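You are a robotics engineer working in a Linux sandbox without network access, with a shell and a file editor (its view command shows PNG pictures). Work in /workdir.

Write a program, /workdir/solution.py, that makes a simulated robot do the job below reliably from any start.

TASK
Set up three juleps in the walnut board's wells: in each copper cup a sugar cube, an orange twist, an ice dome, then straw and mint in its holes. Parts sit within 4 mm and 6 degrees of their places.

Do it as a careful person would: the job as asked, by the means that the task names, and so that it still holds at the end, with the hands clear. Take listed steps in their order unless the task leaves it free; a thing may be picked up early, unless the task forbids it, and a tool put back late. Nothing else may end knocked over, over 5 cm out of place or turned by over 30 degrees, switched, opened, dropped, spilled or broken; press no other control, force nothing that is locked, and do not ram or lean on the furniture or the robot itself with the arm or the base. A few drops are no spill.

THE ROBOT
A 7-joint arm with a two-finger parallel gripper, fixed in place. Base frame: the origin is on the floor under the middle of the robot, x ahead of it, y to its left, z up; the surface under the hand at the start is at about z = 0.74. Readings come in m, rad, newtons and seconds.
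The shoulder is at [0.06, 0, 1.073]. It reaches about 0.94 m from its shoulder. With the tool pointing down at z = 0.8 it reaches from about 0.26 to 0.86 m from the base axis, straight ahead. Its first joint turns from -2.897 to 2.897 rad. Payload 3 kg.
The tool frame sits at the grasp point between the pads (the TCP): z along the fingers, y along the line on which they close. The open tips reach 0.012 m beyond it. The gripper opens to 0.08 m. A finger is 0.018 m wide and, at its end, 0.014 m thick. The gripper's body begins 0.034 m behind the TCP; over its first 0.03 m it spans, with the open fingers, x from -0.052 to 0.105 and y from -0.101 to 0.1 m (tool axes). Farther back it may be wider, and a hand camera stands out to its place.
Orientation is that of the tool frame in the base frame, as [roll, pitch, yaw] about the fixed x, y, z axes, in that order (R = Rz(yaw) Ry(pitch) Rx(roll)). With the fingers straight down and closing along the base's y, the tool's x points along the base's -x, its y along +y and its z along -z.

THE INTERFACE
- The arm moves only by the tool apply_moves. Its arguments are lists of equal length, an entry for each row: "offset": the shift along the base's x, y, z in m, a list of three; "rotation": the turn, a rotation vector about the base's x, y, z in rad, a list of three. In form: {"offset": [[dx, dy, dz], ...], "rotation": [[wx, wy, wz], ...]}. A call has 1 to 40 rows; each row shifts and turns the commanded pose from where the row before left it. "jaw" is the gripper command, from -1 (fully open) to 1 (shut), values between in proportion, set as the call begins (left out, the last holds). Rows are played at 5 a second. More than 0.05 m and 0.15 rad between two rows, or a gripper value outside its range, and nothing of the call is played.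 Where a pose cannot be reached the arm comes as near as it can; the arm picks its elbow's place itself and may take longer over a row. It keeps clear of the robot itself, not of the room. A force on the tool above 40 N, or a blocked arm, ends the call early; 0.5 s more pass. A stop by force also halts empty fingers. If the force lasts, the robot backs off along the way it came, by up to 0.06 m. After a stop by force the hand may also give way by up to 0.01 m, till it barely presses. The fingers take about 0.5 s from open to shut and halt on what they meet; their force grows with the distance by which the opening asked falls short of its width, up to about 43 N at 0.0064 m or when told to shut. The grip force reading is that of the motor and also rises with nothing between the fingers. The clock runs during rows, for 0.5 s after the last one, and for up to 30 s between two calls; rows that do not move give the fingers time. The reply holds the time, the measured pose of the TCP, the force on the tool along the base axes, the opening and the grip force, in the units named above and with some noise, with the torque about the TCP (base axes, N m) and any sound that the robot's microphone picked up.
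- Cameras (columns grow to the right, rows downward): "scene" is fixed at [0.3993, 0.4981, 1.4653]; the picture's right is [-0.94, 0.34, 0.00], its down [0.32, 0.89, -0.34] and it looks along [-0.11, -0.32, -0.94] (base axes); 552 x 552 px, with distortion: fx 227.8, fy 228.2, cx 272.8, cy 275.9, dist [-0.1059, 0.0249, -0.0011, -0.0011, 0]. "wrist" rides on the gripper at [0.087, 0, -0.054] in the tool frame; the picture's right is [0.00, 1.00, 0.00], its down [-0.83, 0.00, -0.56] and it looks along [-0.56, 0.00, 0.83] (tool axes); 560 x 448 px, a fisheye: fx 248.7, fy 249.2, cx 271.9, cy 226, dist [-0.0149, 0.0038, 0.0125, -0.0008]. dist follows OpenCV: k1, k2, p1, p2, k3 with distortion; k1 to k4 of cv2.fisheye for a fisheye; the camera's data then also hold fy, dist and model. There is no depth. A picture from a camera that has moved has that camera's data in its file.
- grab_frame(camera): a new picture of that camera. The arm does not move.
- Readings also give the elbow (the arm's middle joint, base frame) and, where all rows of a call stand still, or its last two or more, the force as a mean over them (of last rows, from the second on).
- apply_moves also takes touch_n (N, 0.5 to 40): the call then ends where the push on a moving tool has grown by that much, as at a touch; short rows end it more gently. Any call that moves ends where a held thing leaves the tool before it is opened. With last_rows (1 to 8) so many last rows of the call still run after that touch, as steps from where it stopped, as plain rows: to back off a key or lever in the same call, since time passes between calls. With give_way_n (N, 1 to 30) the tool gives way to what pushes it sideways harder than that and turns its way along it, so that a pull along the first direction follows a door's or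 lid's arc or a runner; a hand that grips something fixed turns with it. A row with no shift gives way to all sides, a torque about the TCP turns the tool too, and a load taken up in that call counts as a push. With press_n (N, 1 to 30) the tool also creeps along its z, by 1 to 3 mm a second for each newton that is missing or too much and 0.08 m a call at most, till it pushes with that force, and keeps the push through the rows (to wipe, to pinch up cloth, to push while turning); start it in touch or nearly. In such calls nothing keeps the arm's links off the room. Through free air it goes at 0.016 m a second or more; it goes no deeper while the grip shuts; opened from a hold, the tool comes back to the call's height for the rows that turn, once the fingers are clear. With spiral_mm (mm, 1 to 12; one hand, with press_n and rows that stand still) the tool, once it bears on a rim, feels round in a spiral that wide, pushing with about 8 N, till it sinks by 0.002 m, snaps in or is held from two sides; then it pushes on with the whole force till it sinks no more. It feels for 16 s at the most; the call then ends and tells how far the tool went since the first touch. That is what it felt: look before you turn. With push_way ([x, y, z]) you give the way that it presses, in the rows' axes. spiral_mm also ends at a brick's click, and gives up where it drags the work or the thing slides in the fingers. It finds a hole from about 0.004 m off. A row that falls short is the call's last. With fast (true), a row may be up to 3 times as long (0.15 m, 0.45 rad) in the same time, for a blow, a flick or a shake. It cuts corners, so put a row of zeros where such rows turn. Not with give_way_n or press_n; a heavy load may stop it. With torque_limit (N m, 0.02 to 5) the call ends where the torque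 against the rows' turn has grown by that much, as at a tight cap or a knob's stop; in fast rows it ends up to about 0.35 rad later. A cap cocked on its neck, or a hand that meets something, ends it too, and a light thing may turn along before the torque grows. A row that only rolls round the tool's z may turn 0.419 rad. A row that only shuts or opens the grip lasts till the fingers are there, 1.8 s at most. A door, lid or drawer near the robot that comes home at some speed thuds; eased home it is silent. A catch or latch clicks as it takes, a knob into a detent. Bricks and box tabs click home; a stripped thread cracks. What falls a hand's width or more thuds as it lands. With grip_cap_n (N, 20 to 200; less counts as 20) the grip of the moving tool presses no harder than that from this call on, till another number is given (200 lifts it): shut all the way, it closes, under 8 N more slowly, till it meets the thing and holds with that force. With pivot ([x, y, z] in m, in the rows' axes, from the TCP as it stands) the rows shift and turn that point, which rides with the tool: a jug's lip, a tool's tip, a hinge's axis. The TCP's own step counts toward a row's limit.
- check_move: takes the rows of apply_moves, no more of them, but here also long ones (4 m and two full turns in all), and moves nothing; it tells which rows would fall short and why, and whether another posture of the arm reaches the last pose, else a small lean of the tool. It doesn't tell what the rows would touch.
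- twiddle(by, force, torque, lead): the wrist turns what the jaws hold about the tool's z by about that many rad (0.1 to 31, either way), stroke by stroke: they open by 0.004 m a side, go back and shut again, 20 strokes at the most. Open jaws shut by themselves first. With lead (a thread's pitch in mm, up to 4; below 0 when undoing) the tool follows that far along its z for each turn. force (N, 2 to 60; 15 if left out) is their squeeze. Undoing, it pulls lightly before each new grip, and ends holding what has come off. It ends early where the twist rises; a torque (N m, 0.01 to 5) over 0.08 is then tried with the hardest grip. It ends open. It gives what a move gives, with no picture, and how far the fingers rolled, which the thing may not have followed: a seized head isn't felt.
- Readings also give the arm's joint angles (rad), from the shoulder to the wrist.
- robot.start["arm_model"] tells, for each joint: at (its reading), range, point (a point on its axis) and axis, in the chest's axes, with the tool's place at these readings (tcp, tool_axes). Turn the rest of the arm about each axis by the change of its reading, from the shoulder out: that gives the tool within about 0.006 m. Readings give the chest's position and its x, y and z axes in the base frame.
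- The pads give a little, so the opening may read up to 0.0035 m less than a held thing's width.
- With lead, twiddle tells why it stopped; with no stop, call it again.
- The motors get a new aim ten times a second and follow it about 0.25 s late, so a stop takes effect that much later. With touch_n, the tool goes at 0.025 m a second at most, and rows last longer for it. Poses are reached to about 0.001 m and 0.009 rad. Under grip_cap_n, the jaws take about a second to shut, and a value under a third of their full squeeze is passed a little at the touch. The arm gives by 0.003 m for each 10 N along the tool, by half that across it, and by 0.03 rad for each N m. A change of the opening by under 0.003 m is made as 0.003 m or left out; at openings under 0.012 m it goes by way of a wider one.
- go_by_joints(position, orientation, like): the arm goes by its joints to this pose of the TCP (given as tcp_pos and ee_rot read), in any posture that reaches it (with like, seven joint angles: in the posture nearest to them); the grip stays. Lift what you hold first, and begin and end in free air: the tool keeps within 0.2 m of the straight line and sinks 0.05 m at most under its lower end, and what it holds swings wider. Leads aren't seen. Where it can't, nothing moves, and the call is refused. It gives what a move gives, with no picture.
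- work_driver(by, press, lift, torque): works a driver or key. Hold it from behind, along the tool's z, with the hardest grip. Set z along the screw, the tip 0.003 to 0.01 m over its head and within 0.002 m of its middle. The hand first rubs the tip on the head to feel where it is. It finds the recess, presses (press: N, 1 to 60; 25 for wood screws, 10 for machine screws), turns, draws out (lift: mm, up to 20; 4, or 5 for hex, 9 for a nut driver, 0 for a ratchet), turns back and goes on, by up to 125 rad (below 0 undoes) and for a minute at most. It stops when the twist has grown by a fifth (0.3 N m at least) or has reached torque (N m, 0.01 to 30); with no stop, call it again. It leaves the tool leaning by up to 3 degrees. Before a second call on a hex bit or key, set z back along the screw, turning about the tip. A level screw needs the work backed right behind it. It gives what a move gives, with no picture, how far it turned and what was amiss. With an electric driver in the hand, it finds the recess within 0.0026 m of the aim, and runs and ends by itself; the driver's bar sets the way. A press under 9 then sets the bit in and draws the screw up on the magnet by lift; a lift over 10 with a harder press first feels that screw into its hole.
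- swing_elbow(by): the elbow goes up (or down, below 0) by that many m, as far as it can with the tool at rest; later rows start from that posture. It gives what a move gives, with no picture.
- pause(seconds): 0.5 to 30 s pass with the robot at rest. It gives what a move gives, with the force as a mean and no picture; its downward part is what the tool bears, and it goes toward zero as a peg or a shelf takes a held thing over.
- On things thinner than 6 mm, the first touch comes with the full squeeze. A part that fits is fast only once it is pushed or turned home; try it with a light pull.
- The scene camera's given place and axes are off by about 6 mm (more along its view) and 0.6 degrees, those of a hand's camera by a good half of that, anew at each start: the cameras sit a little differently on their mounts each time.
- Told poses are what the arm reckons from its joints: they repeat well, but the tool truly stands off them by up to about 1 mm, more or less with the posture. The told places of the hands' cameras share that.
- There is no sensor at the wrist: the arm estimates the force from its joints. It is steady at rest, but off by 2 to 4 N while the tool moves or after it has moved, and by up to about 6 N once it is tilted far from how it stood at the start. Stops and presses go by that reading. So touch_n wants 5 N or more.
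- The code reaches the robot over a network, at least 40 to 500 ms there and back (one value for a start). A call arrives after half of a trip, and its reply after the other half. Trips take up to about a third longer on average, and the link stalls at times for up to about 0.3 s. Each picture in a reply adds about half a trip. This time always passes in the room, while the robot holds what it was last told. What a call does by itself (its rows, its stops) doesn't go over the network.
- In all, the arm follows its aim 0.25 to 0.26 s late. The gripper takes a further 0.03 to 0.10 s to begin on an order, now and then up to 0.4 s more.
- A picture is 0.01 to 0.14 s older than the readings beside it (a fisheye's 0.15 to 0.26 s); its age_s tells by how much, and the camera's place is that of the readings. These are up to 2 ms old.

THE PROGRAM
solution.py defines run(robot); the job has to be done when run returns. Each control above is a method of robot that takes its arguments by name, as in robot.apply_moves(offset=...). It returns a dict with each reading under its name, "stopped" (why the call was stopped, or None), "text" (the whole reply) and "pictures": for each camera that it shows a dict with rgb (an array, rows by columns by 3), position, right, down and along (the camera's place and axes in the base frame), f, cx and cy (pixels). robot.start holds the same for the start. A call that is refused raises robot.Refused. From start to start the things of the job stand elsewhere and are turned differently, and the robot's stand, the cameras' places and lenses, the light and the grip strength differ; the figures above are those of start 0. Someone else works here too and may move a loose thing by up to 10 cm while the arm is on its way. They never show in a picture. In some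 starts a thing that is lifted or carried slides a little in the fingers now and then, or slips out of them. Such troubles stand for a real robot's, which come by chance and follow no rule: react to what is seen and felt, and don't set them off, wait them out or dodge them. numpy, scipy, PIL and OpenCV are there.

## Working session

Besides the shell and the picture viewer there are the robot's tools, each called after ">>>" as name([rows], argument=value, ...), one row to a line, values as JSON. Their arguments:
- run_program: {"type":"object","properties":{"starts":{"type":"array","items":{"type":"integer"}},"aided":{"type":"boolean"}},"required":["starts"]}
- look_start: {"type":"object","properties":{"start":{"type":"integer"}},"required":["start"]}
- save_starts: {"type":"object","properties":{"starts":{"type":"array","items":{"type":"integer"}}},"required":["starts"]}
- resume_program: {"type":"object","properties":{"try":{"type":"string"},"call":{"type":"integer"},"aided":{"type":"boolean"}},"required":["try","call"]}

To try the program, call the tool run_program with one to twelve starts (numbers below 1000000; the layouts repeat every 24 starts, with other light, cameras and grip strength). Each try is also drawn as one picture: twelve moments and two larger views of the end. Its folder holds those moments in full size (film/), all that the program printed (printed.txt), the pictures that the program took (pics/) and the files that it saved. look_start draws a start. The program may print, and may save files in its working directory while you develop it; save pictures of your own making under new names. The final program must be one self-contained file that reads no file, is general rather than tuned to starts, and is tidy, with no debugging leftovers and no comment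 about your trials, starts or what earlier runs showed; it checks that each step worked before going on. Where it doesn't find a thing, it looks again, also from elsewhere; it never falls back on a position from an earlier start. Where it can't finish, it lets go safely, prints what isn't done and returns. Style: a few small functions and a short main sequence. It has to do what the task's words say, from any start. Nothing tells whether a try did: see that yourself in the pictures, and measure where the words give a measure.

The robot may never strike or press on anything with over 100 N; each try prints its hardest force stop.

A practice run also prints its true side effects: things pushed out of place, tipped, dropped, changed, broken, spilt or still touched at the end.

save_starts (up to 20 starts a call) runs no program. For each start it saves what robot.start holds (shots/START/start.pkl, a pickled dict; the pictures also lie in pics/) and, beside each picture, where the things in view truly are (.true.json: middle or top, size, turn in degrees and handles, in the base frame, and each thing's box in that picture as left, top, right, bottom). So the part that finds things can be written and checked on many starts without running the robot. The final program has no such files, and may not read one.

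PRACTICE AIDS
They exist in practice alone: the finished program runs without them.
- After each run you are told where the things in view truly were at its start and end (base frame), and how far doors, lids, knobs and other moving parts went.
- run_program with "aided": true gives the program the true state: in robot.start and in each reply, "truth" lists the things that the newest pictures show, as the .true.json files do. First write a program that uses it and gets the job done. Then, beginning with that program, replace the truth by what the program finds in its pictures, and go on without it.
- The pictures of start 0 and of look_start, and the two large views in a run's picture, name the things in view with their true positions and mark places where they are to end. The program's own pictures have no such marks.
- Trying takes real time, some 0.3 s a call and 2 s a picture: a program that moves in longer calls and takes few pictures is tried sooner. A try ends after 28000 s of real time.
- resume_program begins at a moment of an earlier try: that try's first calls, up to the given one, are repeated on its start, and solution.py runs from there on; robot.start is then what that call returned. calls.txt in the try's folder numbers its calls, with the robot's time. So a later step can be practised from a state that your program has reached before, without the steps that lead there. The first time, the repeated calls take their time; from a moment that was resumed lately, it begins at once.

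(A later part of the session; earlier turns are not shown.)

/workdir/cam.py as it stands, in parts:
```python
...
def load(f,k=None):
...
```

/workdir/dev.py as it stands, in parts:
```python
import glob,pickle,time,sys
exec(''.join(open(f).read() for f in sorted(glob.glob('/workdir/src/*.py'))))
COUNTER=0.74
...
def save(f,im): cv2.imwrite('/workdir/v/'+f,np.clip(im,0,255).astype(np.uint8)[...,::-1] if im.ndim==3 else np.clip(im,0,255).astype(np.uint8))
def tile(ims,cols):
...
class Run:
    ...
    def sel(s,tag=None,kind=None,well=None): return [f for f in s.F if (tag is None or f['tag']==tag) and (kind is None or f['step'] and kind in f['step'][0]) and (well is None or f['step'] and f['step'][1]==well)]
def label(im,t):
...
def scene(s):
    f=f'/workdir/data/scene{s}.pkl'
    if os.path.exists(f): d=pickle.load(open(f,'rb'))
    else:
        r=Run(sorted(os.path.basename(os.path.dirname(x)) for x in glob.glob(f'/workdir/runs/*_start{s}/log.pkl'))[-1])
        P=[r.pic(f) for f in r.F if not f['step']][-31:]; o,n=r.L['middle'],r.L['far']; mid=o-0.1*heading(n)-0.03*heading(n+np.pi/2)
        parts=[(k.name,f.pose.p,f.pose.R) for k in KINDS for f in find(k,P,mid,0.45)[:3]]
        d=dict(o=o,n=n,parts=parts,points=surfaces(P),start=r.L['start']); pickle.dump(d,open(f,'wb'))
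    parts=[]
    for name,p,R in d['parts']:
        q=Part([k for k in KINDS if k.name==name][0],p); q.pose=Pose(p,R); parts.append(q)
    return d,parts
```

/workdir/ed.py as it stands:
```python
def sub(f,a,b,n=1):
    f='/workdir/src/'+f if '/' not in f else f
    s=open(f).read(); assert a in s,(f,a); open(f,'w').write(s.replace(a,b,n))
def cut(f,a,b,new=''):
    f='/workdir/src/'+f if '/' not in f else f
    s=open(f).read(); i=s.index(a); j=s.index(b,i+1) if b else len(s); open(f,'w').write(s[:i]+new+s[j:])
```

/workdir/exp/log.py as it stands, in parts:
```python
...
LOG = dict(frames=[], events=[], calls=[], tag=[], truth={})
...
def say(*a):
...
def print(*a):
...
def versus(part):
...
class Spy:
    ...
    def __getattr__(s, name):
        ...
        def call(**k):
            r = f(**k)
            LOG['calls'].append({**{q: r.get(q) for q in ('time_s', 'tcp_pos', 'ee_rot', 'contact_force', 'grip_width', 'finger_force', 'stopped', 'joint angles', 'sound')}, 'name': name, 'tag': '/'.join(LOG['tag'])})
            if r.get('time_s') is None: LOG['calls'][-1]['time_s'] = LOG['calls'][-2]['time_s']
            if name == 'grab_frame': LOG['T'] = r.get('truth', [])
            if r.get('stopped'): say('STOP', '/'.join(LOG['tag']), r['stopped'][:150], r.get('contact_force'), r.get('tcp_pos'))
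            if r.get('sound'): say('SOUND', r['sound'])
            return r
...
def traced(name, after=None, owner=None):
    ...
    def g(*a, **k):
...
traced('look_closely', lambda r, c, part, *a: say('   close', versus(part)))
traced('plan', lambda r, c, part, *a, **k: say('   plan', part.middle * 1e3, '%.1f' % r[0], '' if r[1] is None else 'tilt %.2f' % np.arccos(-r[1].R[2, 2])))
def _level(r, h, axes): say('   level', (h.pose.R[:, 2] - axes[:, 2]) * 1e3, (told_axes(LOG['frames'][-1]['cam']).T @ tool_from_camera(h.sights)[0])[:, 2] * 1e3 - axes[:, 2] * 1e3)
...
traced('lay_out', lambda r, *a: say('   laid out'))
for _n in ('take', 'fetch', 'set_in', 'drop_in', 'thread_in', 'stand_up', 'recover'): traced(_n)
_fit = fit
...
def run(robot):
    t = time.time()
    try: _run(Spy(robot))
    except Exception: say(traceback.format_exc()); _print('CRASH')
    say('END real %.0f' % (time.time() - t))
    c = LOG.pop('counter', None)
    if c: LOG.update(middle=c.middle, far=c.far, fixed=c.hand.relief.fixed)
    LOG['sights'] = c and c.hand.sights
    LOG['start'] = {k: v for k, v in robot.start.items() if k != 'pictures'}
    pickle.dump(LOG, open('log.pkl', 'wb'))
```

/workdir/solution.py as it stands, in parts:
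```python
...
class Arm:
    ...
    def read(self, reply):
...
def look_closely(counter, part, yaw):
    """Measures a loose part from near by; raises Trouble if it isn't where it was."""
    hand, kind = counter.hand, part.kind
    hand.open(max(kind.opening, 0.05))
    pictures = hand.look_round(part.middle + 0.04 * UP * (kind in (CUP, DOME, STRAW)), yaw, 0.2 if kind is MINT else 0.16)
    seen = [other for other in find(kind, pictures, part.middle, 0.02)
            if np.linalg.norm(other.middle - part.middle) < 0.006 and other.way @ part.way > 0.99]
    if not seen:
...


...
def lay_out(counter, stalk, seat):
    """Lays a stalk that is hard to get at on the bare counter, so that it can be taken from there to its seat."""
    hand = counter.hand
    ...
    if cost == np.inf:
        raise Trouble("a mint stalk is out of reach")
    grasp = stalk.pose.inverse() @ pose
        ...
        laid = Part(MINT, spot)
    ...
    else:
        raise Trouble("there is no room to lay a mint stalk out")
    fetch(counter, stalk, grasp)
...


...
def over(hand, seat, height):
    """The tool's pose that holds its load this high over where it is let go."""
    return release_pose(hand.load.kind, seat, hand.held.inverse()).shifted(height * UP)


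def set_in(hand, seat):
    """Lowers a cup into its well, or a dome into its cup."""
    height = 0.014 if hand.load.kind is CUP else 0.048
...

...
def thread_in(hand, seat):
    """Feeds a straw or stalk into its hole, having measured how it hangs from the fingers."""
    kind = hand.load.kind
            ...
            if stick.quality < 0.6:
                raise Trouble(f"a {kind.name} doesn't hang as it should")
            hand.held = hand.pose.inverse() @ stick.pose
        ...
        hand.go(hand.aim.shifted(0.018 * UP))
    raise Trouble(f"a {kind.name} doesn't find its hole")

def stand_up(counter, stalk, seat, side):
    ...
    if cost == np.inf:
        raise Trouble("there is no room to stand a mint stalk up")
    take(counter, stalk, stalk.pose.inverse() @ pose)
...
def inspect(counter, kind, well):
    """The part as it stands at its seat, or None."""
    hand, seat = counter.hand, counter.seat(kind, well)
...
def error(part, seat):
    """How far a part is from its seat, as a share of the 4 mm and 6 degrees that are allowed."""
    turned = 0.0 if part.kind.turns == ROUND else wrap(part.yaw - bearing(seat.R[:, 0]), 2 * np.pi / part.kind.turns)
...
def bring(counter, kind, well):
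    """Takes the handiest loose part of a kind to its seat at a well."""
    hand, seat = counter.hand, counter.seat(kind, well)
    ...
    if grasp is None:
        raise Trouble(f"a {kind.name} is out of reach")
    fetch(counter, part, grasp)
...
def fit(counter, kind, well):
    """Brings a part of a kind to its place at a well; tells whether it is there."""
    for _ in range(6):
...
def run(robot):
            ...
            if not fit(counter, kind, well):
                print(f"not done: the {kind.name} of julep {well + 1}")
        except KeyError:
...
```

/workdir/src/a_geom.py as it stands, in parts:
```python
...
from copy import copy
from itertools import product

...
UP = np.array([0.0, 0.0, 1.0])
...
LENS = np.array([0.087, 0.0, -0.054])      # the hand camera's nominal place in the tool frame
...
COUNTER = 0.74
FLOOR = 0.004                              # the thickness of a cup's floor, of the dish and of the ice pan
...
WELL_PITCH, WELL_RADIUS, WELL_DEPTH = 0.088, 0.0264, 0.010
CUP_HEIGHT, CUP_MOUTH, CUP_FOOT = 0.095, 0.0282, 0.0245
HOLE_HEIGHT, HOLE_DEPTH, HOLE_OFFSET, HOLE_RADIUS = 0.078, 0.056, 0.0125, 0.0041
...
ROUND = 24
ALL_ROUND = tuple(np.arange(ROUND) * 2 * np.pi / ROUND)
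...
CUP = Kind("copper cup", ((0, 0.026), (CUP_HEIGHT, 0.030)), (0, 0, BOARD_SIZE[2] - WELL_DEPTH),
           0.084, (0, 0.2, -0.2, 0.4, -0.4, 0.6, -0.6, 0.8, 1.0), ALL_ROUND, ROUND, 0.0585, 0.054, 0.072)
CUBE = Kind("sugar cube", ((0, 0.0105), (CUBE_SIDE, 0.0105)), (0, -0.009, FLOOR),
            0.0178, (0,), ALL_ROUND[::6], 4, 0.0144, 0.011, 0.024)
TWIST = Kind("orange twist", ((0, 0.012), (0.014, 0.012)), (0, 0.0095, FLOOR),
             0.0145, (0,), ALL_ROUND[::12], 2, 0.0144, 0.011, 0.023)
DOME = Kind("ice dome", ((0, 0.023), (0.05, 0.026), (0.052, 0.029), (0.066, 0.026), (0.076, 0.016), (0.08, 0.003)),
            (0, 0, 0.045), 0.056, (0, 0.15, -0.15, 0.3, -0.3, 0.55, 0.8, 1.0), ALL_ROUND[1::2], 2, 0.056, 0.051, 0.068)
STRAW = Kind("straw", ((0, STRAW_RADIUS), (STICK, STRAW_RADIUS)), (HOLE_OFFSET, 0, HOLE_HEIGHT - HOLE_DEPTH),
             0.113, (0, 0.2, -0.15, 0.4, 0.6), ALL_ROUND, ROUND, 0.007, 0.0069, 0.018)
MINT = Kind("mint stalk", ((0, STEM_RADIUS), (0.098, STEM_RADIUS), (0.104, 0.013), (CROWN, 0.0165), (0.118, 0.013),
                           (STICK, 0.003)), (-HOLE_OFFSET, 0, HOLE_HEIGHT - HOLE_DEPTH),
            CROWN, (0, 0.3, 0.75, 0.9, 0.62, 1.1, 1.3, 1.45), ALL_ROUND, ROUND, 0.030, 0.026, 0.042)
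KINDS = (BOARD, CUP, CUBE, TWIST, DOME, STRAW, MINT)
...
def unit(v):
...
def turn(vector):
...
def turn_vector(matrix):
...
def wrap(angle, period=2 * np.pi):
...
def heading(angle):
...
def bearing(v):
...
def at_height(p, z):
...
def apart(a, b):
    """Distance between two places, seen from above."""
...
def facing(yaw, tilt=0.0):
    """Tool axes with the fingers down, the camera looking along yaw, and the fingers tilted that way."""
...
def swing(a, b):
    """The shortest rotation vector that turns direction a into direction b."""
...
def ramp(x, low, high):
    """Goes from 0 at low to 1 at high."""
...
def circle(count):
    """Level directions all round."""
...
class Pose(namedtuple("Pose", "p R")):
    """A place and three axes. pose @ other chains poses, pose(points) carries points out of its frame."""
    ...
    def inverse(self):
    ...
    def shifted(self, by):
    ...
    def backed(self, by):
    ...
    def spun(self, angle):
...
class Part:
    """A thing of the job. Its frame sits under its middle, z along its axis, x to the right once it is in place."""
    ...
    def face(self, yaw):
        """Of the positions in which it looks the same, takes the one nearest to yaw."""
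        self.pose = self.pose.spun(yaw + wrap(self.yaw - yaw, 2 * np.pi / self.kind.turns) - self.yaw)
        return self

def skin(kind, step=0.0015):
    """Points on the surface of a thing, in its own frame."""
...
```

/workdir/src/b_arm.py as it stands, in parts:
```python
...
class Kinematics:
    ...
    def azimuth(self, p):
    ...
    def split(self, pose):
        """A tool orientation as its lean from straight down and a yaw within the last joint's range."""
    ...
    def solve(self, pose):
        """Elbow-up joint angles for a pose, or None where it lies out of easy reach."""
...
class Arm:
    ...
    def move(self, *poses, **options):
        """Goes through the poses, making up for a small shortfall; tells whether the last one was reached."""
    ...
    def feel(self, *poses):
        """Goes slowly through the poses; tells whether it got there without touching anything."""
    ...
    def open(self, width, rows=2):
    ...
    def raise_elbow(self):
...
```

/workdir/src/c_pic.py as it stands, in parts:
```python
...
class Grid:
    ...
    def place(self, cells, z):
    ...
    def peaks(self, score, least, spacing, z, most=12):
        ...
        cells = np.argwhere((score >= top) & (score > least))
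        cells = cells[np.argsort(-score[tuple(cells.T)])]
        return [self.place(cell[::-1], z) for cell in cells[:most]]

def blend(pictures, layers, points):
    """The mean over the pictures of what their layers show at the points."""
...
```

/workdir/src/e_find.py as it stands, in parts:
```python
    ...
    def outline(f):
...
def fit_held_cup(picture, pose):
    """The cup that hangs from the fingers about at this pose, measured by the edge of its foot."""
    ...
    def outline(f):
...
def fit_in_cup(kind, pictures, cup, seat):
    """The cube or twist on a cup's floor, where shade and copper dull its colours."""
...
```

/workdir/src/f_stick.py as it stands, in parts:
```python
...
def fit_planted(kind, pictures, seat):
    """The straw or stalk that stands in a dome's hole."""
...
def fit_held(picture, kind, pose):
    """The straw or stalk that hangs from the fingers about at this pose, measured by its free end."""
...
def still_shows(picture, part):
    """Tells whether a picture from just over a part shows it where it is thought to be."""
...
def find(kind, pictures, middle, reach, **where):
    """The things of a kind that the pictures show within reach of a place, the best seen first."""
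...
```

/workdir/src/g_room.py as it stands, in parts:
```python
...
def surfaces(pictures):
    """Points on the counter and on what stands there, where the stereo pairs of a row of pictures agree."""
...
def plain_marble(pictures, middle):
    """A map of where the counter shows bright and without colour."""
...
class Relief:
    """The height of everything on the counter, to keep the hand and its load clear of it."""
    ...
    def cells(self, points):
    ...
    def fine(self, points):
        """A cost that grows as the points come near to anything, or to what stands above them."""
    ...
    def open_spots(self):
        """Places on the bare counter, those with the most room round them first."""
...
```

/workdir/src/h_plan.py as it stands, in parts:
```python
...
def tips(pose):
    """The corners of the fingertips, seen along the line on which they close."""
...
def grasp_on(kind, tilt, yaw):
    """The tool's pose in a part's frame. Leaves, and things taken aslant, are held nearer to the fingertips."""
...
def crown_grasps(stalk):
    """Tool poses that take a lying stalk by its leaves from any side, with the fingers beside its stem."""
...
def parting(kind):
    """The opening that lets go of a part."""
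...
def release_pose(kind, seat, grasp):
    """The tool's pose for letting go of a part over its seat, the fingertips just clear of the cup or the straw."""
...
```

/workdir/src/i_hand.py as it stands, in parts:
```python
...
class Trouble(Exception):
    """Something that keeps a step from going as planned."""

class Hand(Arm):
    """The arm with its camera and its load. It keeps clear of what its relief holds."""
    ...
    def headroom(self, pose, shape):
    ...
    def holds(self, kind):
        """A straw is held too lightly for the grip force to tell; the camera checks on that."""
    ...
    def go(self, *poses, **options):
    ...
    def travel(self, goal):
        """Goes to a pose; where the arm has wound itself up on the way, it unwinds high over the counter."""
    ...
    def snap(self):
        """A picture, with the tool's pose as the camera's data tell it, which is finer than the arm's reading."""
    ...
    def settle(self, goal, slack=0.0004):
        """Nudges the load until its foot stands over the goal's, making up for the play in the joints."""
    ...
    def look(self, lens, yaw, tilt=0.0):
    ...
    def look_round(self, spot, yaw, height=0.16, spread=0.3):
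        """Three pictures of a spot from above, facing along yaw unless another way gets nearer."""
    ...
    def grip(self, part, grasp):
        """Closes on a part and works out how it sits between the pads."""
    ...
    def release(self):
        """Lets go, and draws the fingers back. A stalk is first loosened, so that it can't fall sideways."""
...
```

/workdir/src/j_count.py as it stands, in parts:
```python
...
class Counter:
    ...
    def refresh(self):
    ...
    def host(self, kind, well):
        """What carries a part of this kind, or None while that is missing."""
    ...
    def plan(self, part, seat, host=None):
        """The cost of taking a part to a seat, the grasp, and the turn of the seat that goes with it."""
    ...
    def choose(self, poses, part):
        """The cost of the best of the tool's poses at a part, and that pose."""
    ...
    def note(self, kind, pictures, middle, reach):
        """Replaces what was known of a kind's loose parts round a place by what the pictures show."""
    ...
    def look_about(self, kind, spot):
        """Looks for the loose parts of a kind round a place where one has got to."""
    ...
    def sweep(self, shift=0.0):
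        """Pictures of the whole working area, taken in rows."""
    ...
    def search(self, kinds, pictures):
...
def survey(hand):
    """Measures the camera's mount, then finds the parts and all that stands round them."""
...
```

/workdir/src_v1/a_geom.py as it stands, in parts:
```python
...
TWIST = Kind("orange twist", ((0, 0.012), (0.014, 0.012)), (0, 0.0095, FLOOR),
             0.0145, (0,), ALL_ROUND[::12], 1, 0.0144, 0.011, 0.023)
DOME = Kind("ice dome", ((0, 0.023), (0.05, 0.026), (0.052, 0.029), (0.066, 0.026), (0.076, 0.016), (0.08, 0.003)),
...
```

```bash
cd /workdir && cat > /tmp/e.py <<'E'
import sys; sys.path.insert(0,'/workdir')
from ed import *
sub('a_geom.py','0.0145, (0,), ALL_ROUND[::12], 2, 0.0144','0.0145, (0,), ALL_ROUND[::12], 1, 0.0144')
sub('a_geom.py','(0.014, 0.012)), (0, 0.0095, FLOOR)','(0.014, 0.012)), (-0.0012, 0.0095, FLOOR)')
sub('a_geom.py','''        """Of the positions in which it looks the same, takes the one nearest to yaw."""
        self.pose = self.pose.spun(yaw + wrap(self.yaw - yaw, 2 * np.pi / self.kind.turns) - self.yaw)
''','''        """Of the positions that the pictures can't tell apart, takes the one nearest to yaw."""
        self.pose = self.pose.spun(yaw + wrap(self.yaw - yaw, 2 * np.pi / max(self.kind.turns, 2)) - self.yaw)
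''')
E
python3 /tmp/e.py; cat > src/k_job.py <<'E'


# ------------------------------------------------------------------ taking a part

def look_closely(counter, part, yaw):
    """Measures a loose part from near by; raises Trouble if it isn't where it was."""
    hand, kind = counter.hand, part.kind
    hand.open(max(kind.opening, 0.05))
    pictures = hand.look_round(part.middle + 0.04 * UP * (kind in (CUP, DOME, STRAW)), yaw, 0.2 if kind is MINT else 0.16)
    seen = [other for other in find(kind, pictures, part.middle, 0.02)
            if np.linalg.norm(other.middle - part.middle) < 0.006 and other.way @ part.way > 0.99]
    if not seen:
        counter.look_about(kind, part.middle)
        raise Trouble(f"a {kind.name} isn't where it was")
    spin = turn_vector(seen[0].pose.R.T @ part.pose.R)[2]
    part.pose = seen[0].pose.spun(spin - wrap(spin, 2 * np.pi / max(kind.turns, 2)) * (kind.turns != ROUND))


def approach(hand, part, grasp):
    hand.open(part.kind.opening)
    hand.travel((part.pose @ grasp).backed(0.04))
    hand.raise_elbow()


def take(counter, part, grasp):
    """Goes the last way to a part, grips it and lifts it."""
    hand, goal = counter.hand, part.pose @ grasp
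    try:
        if not hand.feel(goal) and np.linalg.norm(hand.pose.p - goal.p) > 0.003:
            raise Trouble(f"the fingers met something beside a {part.kind.name}")
        hand.grip(part, grasp)
    except Trouble:
        counter.planner.shunned.append(goal)
        hand.open(part.kind.opening)
        hand.move(goal.backed(0.04), stride=0.015)
        raise
    counter.refresh()
    hand.go(hand.aim.shifted(0.008 * UP), hand.aim.shifted((0.03 if part.kind in (CUP, DOME) else 0.05) * UP), stride=0.015)


def fetch(counter, part, grasp):
    """Looks at a loose part and takes it, if it still lies there when the hand arrives."""
    hand = counter.hand
    for _ in range(2):
        look_closely(counter, part, hand.joints.split(part.pose @ grasp)[1])
        approach(hand, part, grasp)
        if still_shows(hand.snap(), part):
            break
    take(counter, part, grasp)
    hand.snap()


def showings(hand, pose):
    """Tool poses, turned like this one, that show the foot of the load against bare marble; the nearest first."""
    low, shape = pose.R @ hand.held(0.015 * UP), hand.shape()
    sight = low - pose.R @ LENS
    for spot in sorted(hand.relief.open_spots()[:14], key=lambda spot: apart(spot, pose.p)):
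        nears = (Pose(spot + sight * height / sight[2] - low, pose.R) for height in (0.05, 0.08, 0.12))
        yield from islice((near for near in nears
                           if hand.headroom(near, shape) <= 0 and hand.joints.solve(near) is not None), 1)


def measure_load(hand, pose):
    """Finds out how a cup, straw or stalk hangs from the fingers while the tool is turned like this pose."""
    kind = hand.load.kind
    for near in islice(chain([pose] * (kind is MINT), showings(hand, pose)), 4):
        hand.travel(near)
        picture = hand.snap()
        guess = picture.tool @ hand.held
        seen = fit_held_cup(picture, guess) if kind is CUP else fit_held(picture, kind, guess)
        if seen.quality > 0.65:
            hand.held = picture.tool.inverse() @ seen.pose
            return
    raise Trouble(f"a {kind.name} doesn't hang as it should")


def set_down(counter, pose):
    """Lowers the load to a pose on the counter and leaves it there."""
    hand = counter.hand
    goal = pose @ hand.held.inverse()
    goal = goal.shifted(UP * max(COUNTER + 0.003 - tips(goal)[:, 2].min(), 0.0))
    hand.travel(goal.shifted(0.04 * UP))
    hand.feel(goal)
    hand.release()
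    counter.refresh()


def put_back(counter):
    """Takes the load back to where it came from."""
    hand, part = counter.hand, counter.hand.load
    if part.kind in (STRAW, MINT) and part.way[2] > 0.9:
        thread_in(hand, part.pose)
        hand.release()
    else:
        set_down(counter, part.pose)


def lay_out(counter, stalk, seat):
    """Lays a stalk that is hard to get at on the bare counter, so that it can be taken from there to its seat."""
    hand = counter.hand
    cost, pose = counter.choose(crown_grasps(stalk), stalk)
    if cost == np.inf:
        raise Trouble("a mint stalk is out of reach")
    grasp, level = stalk.pose.inverse() @ pose, heading(bearing(stalk.way))
    flat = turn(swing(stalk.way, unit(level + 0.11 * UP))) @ stalk.pose.R
    for spot, yaw in product(hand.relief.open_spots()[:12], ALL_ROUND[::3]):
        laid = Part(MINT, spot)
        laid.pose = Pose(spot + 0.004 * UP - 0.07 * turn(yaw * UP) @ level, turn(yaw * UP) @ flat)
        if (hand.relief.fine(laid.pose(skin(MINT, 0.004)) + 0.005 * UP) < 0.1
                and counter.choose([laid.pose @ grasp], stalk)[0] < 1.0 and counter.plan(laid, seat)[0] < 1.5):
            break
    else:
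        raise Trouble("there is no room to lay a mint stalk out")
    fetch(counter, stalk, grasp)
    set_down(counter, laid.pose)
    counter.note(MINT, hand.look_round(stalk.middle, hand.joints.split(hand.aim)[1], 0.22), stalk.middle, 0.06)
    counter.refresh()


# ------------------------------------------------------------------ putting a part in its place

def over(hand, seat, height):
    """The tool's pose that holds its load this high over where it is let go."""
    return release_pose(hand.load.kind, seat, hand.held.inverse()).shifted(height * UP)


def set_in(hand, seat):
    """Lowers a cup into its well, or a dome into its cup."""
    kind = hand.load.kind
    height = 0.014 if kind is CUP else 0.048
    for _ in range(2 if kind is CUP else 1):
        if kind is CUP:
            measure_load(hand, over(hand, seat, 0.0))
        hand.travel(over(hand, seat, height + 0.012))
        hand.snap()
        hand.go(over(hand, seat, height))
        hand.settle(seat)
        hand.feel(hand.aim.shifted(-height * UP))
        hand.snap()
        if hand.pose.p[2] - over(hand, seat, 0.0).p[2] < 0.005:
            return
        hand.go(hand.aim.shifted(0.02 * UP))
    raise Trouble(f"a {kind.name} caught on a rim")


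def drop_in(hand, seat):
    """Holds a cube or twist just over its cup; a cube so level that it won't tumble as it lands."""
    hand.travel(over(hand, seat, 0.02))
    hand.snap()
    hand.go(over(hand, seat, 0.009))
    if hand.load.kind is CUBE:
        hand.level(over(hand, seat, 0.0).R)
    hand.feel(hand.aim.shifted(over(hand, seat, 0.0).p - hand.pose.p))
    hand.snap()


def thread_in(hand, seat):
    """Feeds a straw or stalk into its hole, having measured how it hangs from the fingers."""
    kind, mouth = hand.load.kind, seat.p[2] + HOLE_DEPTH
    for aside in 0.001 * np.vstack([np.zeros((2, 3)), circle(4)]):
        measure_load(hand, over(hand, seat, 0.09))
        height = mouth + 0.006 - (over(hand, seat, 0.0) @ hand.held).p[2]
        hand.travel(over(hand, seat, height + 0.012))
        hand.go(over(hand, seat, height))
        hand.settle(seat.shifted(aside))
        hand.snap()
        hand.feel(hand.aim.shifted(-height * UP))
        hand.snap()
        if hand.pose.p[2] - over(hand, seat, 0.0).p[2] < 0.008:
            return
        hand.held = hand.held.shifted((mouth - (hand.pose @ hand.held).p[2]) * hand.held.R[:, 2])
        hand.go(hand.aim.shifted(0.018 * UP))
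    raise Trouble(f"a {kind.name} doesn't find its hole")


def stand_up(counter, stalk, seat):
    """Takes a stalk from above, and leans it from the middle of its hole's floor on the wall away from the straw."""
    hand = counter.hand
    sides = [stalk.pose @ grasp_on(MINT, 0.0, bearing(seat.R[:, 0]) - stalk.yaw + yaw) for yaw in (0.0, np.pi)]
    cost, pose = counter.choose(sides, stalk)
    if cost == np.inf:
        raise Trouble("there is no room to stand a mint stalk up")
    grasp = stalk.pose.inverse() @ pose
    approach(hand, stalk, grasp)
    take(counter, stalk, grasp)
    stalk.pose = seat.spun(stalk.yaw - bearing(seat.R[:, 0]))
    thread_in(hand, stalk.pose)
    leaning = Pose(seat.p, turn(swing(UP, seat.R @ [-0.0015, 0, HOLE_DEPTH])) @ stalk.pose.R)
    hand.go(hand.aim.shifted(0.003 * UP), (leaning @ hand.held.inverse()).shifted(0.003 * UP), stride=0.004)
    hand.settle(seat)
    hand.go(hand.aim.shifted(UP * (seat.p[2] - 0.0003 - (hand.pose @ hand.held).p[2])))
    hand.snap()
    hand.release()


def deliver(counter, part, seat):
    hand, kind = counter.hand, part.kind
    (set_in if kind in (CUP, DOME) else drop_in if kind in (CUBE, TWIST) else thread_in)(hand, seat)
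    hand.release()
    part.pose = seat


def bring(counter, kind, well):
    """Takes the handiest loose part of a kind to its seat at a well."""
    seat = counter.seat(kind, well)
    if not any(part.kind is kind for part in counter.loose):
        counter.search([kind], counter.sweep(-0.03))
    plans = [(*counter.plan(part, seat, counter.host(kind, well)), part) for part in counter.loose if part.kind is kind]
    if not plans:
        raise Missing(f"no {kind.name} can be found")
    cost, grasp, spin, part = min(plans, key=lambda option: option[0])
    if kind is MINT and cost > 3.5:
        stalk = min((option[3] for option in plans), key=lambda stalk: counter.choose(crown_grasps(stalk), stalk)[0])
        if cost == np.inf or counter.choose(crown_grasps(stalk), stalk)[0] < cost - 1:
            return lay_out(counter, stalk, seat)
    if cost == np.inf:
        raise Missing(f"a {kind.name} is out of reach")
    fetch(counter, part, grasp)
    deliver(counter, part, seat.spun(spin))
    counter.loose.remove(part)
    counter.placed[well][kind] = part
    counter.refresh()


def reseat(counter, part, seat):
    """Lifts a cup, dome or straw that sits badly, and puts it in again."""
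    cost, grasp, spin = counter.plan(part, seat, counter.placed_under(part))
    if cost == np.inf:
        raise Missing(f"a {part.kind.name} sits badly and is out of reach")
    approach(counter.hand, part, grasp)
    take(counter, part, grasp)
    deliver(counter, part, seat.spun(spin))


# ------------------------------------------------------------------ checking and setting right

def inspect(counter, kind, well):
    """The part as it stands at its seat, or None."""
    hand, seat = counter.hand, counter.seat(kind, well)
    hand.open(max(hand.width, 0.06))
    if kind in (STRAW, MINT):
        yaws = counter.board.yaw + np.array([0.25, 0.75, 1.25, 1.75]) * np.pi
        yaws = sorted(yaws, key=lambda yaw: wrap(yaw - hand.joints.azimuth(seat.p) - 0.8))
        stick = fit_planted(kind, [hand.look(seat.p + 0.195 * UP - 0.1 * heading(yaw), yaw, 0.3) for yaw in yaws], seat.p)
        return stick if stick.quality > 0.6 else None
    if kind in (CUBE, TWIST):
        cup = counter.host(kind, well)
        seen = fit_in_cup(kind, hand.look_round(cup.pose(0.015 * UP), counter.board.yaw + np.pi / 2, 0.14, 0.06), cup, seat)
        return seen if seen.quality > (0.7 if kind is CUBE else 0.0) else None
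    pictures = hand.look_round(seat(kind.outline[-1][0] * UP), hand.joints.split(hand.aim)[1], 0.14)
    return next(iter(find(kind, pictures, seat.p, 0.025, floor=seat.p[2])), None)


def error(part, seat):
    """How far a part is from its seat, as a share of the 4 mm and 6 degrees that are allowed."""
    turned = 0.0 if part.kind.turns == ROUND else wrap(part.yaw - bearing(seat.R[:, 0]), 2 * np.pi / part.kind.turns)
    return max(np.linalg.norm(part.foot - seat.p) / 0.004, apart(part.middle, seat.p) / 0.004,
               np.hypot(turned, np.arccos(min(part.way[2], 1.0))) / np.radians(6))


def check(counter, kind, well):
    """Looks at a part that has been put in; tells whether it is in its place, and else tries to set it right."""
    part, seat = counter.placed[well][kind], counter.seat(kind, well)
    seen = inspect(counter, kind, well)
    if not seen:
        del counter.placed[well][kind]
        counter.look_about(kind, seat.p)
        raise Trouble(f"a {kind.name} didn't arrive in its place")
    if kind is TWIST:
        return True
    part.pose = seen.face(counter.board.yaw).pose if kind.turns != ROUND else seen.pose
    counter.refresh()
    if kind is CUBE or error(part, seat) < (0.98 if kind is MINT else 0.7):
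        return True
    (stand_up if kind is MINT else reseat)(counter, part, seat)
    return False


def recover(counter, kind, well):
    """Frees the hand after a trouble, and finds out where its load has got to."""
    hand, part = counter.hand, counter.hand.load
    if part and hand.holds(part.kind):
        with suppress(Trouble):
            return put_back(counter)
    if hand.load:
        spot, hand.load = hand.pose.p, None
        hand.open(parting(part.kind))
        hand.move(hand.aim.backed(0.04))
        if part in counter.loose and apart(spot, counter.seat(kind, well).p) < 0.03:
            counter.loose.remove(part)
            counter.placed[well][kind] = part
        elif part in counter.loose:
            counter.loose.remove(part)
            counter.look_about(kind, spot)


def fit(counter, kind, well):
    """Brings a part of a kind to its place at a well; tells whether it is there."""
    troubled = False
    for _ in range(14):
        try:
            if troubled:
                troubled = False
                recover(counter, kind, well)
            if kind not in counter.placed[well]:
                bring(counter, kind, well)
            elif check(counter, kind, well):
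                return True
        except Trouble as trouble:
            print(trouble)
            troubled = True
            if isinstance(trouble, Missing):
                break
    return False


def run(robot):
    hand = Hand(robot)
    counter = survey(hand)
    steps = list(product((CUP, CUBE, TWIST, DOME), (2, 1, 0))) + [(kind, well) for well in (2, 1, 0) for kind in (STRAW, MINT)]
    for kind, well in steps:
        if not (counter.host(kind, well) and fit(counter, kind, well)):
            print(f"not done: the {kind.name} of julep {well + 1}")
    hand.travel(Pose(at_height(counter.board.foot, 1.1), facing(counter.far)))
    hand.snap()
E
cat > /tmp/e.py <<'E'
import sys; sys.path.insert(0,'/workdir')
from ed import *
sub('a_geom.py','from itertools import product','from itertools import chain, islice, product')
sub('i_hand.py','class Hand(Arm):','''class Missing(Trouble):
    """A trouble that another go at the step wouldn't mend."""


class Hand(Arm):''')
sub('k_job.py','''def reseat(counter, part, seat):
    """Lifts a cup, dome or straw that sits badly, and puts it in again."""
    cost, grasp, spin = counter.plan(part, seat, counter.placed_under(part))''','''def reseat(counter, part, seat):
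    """Lifts a cup, dome or straw that sits badly, and puts it in again."""
    cost, grasp, spin = counter.plan(part, seat)''')
f='/workdir/exp/log.py'
sub(f,"traced('plan', lambda r, c, part, *a, **k: say('   plan', part.middle * 1e3, '%.1f' % r[0], '' if r[1] is None else 'tilt %.2f' % np.arccos(-r[1].R[2, 2])))",
"traced('plan', lambda r, c, part, *a, **k: LOG['tag'][-1:] == ['lay_out'] or say('   plan', part.middle * 1e3, '%.1f' % r[0], '' if r[1] is None else 'tilt %.2f' % np.arccos(-r[1].R[2, 2])), Counter)\ntraced('look_about', lambda r, c, kind, spot: say('   about', [p.middle * 1e3 for p in c.loose if p.kind is kind]), Counter)\ntraced('still_shows', lambda r, *a: r or say('   NOT THERE'))\ntraced('fit_held_cup', lambda r, pic, pose: say('   fit_cup q %.2f' % r.quality, 'moved', (r.foot - pose.p) @ pic.tool.R * 1e3, versus(r)))")
sub(f,"'stand_up', 'recover')","'stand_up', 'recover', 'measure_load', 'put_back', 'reseat', 'set_down')")
sub(f,"            if r.get('sound')","            if name not in ('grab_frame', 'apply_moves'): say('CALL', name, r['text'][:100].replace('\\n', ' '))\n            elif 'short' in r['text']: say('SHORT', '/'.join(LOG['tag']), r['text'][:160].replace('\\n', ' '))\n            if r.get('sound')")
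sub(f,"LOG.update(middle=c.middle, far=c.far, fixed=c.hand.relief.fixed)","LOG.update(middle=c.middle, far=c.far, fixed=c.hand.relief.fixed, counter_map=c.hand.relief.counter, seats={(k.name, w): tuple(c.seat(k, w)) for k in KINDS[1:] for w in range(3) if c.host(k, w)})")
sub('/workdir/dev.py',"d=dict(o=o,n=n,parts=parts,points=surfaces(P),start=r.L['start'])","d=dict(o=o,n=n,parts=parts,points=surfaces(P),plain=plain_marble(P,o),start=r.L['start'])")
E
python3 /tmp/e.py; rm data/scene*.pkl; cat t29.py | head -30; cat > t34.py <<'E'
from dev import *
ims=[]
for s in (72,73,74,78,79,82):
    t=time.time(); d,parts=scene(s); rel=Relief(d['points'],d['plain'],parts,d['o'],heading(d['n']))
    im=np.dstack([rel.counter*160,ramp(rel.ceilings[0],0.74,0.9)*255,rel.counter*160]).astype(np.uint8)
    for p in rel.open_spots()[:14]: cv2.circle(im,tuple(int(x) for x in rel.grid.cells(p)),5,(255,255,0),-1)
    ims.append(label(cv2.resize(im[100:700,100:700],(400,400)),s)); print(s,time.time()-t)
    r=Run(f'039_start{s}')
    for f in r.sel('fetch','cup')+r.sel('set_in','cup')[:0]:
        pic=r.pic(f); g=pic.tool@Pose(*f['held']); q=fit_held_cup(pic,g); t=[x for x in f['truth'] if 'cup' in x['name'] and apart(x['centre'],g.p)<0.03]
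        print('  q %.2f'%q.quality,(q.foot-g.p)@pic.tool.R*1e3,t and ((t[0]['centre']-q.middle)@pic.tool.R*1e3,t[0]['tilt']))
save('a.png',tile(ims,3))
E
python3 t34.py
```

```text
from dev import *
for s in map(int,sys.argv[1:]):
    d,parts=scene(s); o,n=d['o'],d['n']; K=Kinematics(d['start']); t=time.time()
    rel=Relief(d['points'],parts,o,heading(n)); pl=Planner(K,rel)
    board=parts[0].face(n-np.pi/2); loose=[p for p in parts[1:] if p.kind is not BOARD]; placed=[]; J=[{} for _ in range(3)]; txt=''
    for kind,ks in [(k,(2,1,0)) for k in KINDS[1:5]]+[(kd,(k,)) for k in (2,1,0) for kd in (STRAW,MINT)]:
        txt+=' '+kind.name.split()[-1][:5]
        for k in ks:
            host={CUP.name:board,STRAW.name:J[k].get(DOME.name),MINT.name:J[k].get(DOME.name)}.get(kind.name) or J[k][CUP.name]
            seat=Pose(host.foot+board.pose.R@(np.array(kind.seat)+(kind is CUP)*np.array([(k-1)*WELL_PITCH,0,0])),board.pose.R)
            opts=[]
            for p in loose:
                if p.kind is kind:
                    if kind.turns in(2,4): p.face(n-np.pi/2)
                    others=[board]+[q for q in loose+placed if q is not p]
                    opts.append((*pl.grasp(p,seat,others,[q for q in others if q is not host or kind in (CUP,STRAW,MINT)]),p))
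            if not opts: txt+=' -'; continue
            c,g,spin,p=min(opts,key=lambda x:x[0]); loose.remove(p)
            txt+=' %.1f'%c
            if g is not None and abs(g.R[2,0])>0.01: txt+='(%.1f)'%np.arcsin(-g.R[2,0])
            if kind is MINT and c>3.5: rel.stand([board]+loose+placed); txt+='[%.1f]'%pl.best(crown_grasps(p),0.042)[0]
            p.pose=seat; placed.append(p); J[k][kind.name]=p
    print(s,'%.0fs'%(time.time()-t),txt)
72 18.755812644958496
  q 1.00 [-0.65  0.22 -0.  ] (array([0.25, 0.64, 0.  ]), 0)
  q 1.00 [-1.01 -0.48 -0.  ] (array([ 0.81,  0.27, -0.55]), 0)
  q 1.00 [-1.02 -0.2   0.  ] (array([ 0.65,  0.51, -1.38]), 0)
73 17.612765789031982
  q 1.00 [-1.14  2.3   0.23] (array([-0.21,  0.33,  0.01]), 2)
  q 0.42 [ 2.37 -1.47  0.  ] (array([-1.44,  0.49, -1.45]), 0)
  q 0.32 [ 7.12 -1.34  0.  ] (array([-3.1 ,  1.14, -1.19]), 0)
  q 1.00 [-0.49  0.09  0.34] (array([0.68, 0.24, 0.15]), 0)
  q 1.00 [-1.02 -0.36  0.21] (array([ 0.88,  0.38, -0.28]), 0)
74 18.25562572479248
  q 1.00 [-1.02  0.03  0.  ] (array([0.7 , 0.33, 0.04]), 0)
  q 1.00 [-1.5  -0.35 -0.  ] (array([ 0.45, -0.29, -0.42]), 0)
78 18.81099534034729
  q 1.00 [-1.64 -0.67 -0.  ] (array([ 0.59, -1.  , -0.19]), 1)
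  q 1.00 [-0.57 -0.01 -0.  ] (array([0.48, 0.47, 0.29]), 0)
  q 1.00 [-0.77  0.27  0.15] (array([ 0.79,  0.53, -0.7 ]), 0)
79 18.389672994613647
  q 1.00 [-0.66 -0.22  0.13] (array([0.84, 0.31, 0.64]), 0)
  q 1.00 [-1.04  0.1  -0.01] (array([ 1.65, -0.16, -0.46]), 0)
  q 1.00 [-0.65 -1.03  0.13] (array([0.64, 0.58, 0.43]), 1)
82 16.96600890159607
  q 1.00 [-0.39 -2.79  0.09] (array([ 0.1 , -0.44, -1.32]), 2)
  q 0.90 [ 0.28  0.07 -0.06] (array([-0.57, -0.29,  1.09]), 0)
  q 1.00 [-0.45 -0.33 -0.  ] (array([ 1.14, -0.01, -0.69]), 0)
  q 1.00 [-0.61  0.19  0.  ] (array([-0.26,  0.71, -0.55]), 0)
```

View /workdir/v/a.png

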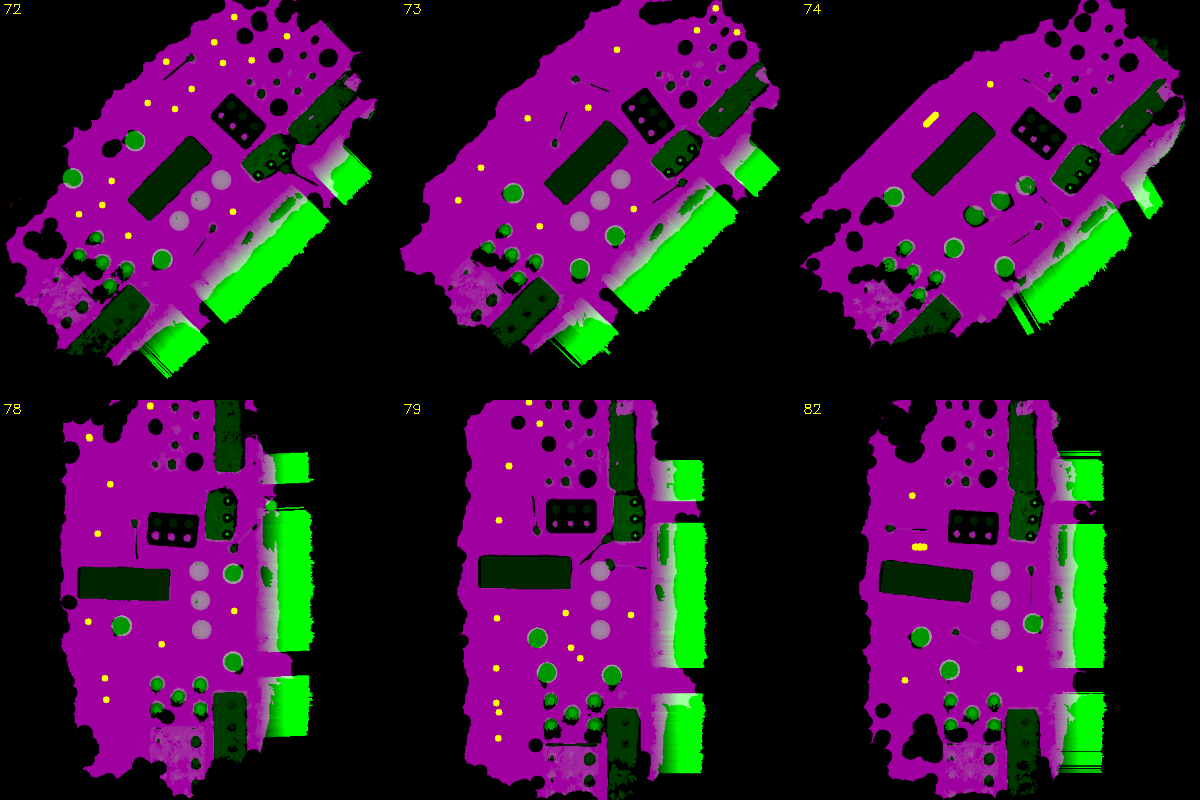

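```bash
cd /workdir && cat > /tmp/e.py <<'E'
import sys; sys.path.insert(0,'/workdir')
from ed import *
cut('c_pic.py','''        cells = cells[np.argsort(-score[tuple(cells.T)])]''','def blend','''        places = []
        for cell in cells[np.argsort(-score[tuple(cells.T)])][:20 * most]:
            if all(apart(self.place(cell[::-1], z), other) > spacing for other in places):
                places.append(self.place(cell[::-1], z))
        return places[:most]


''')
sub('a_geom.py','0.0282, 0.0245','0.0282, 0.0238')
sub('/workdir/t29.py',"Relief(d['points'],parts","Relief(d['points'],d['plain'],parts")
E
python3 /tmp/e.py; python3 t34.py | grep "q 1.00" | awk '{print $3,$4,$5,$6,$7,$8,$9}' | head -8; ./mk.sh exp/log.py; python3 -c "
import ast;ast.parse(open('solution.py').read())"
```

```text
[-0.06 0.2 -0. ] (array([-0.01, 0.65, 0.
[-0.41 -0.55 -0. ] (array([ 0.55, 0.3
[-0.43 -0.22 0. ] (array([ 0.39, 0.52,
[-0.56 2.27 0.11] (array([-0.46, 0.35, 0.07]), 2)
[ 0.02 0.11 -0.02] (array([0.46, 0.23, 0.3
[-0.44 -0.34 0.09] (array([ 0.64, 0.37, -0.23]),
[-0.4 0.07 0. ] (array([0.43, 0.32, 0.04]),
[-0.88 -0.36 -0. ] (array([ 0.18, -0.28,
```

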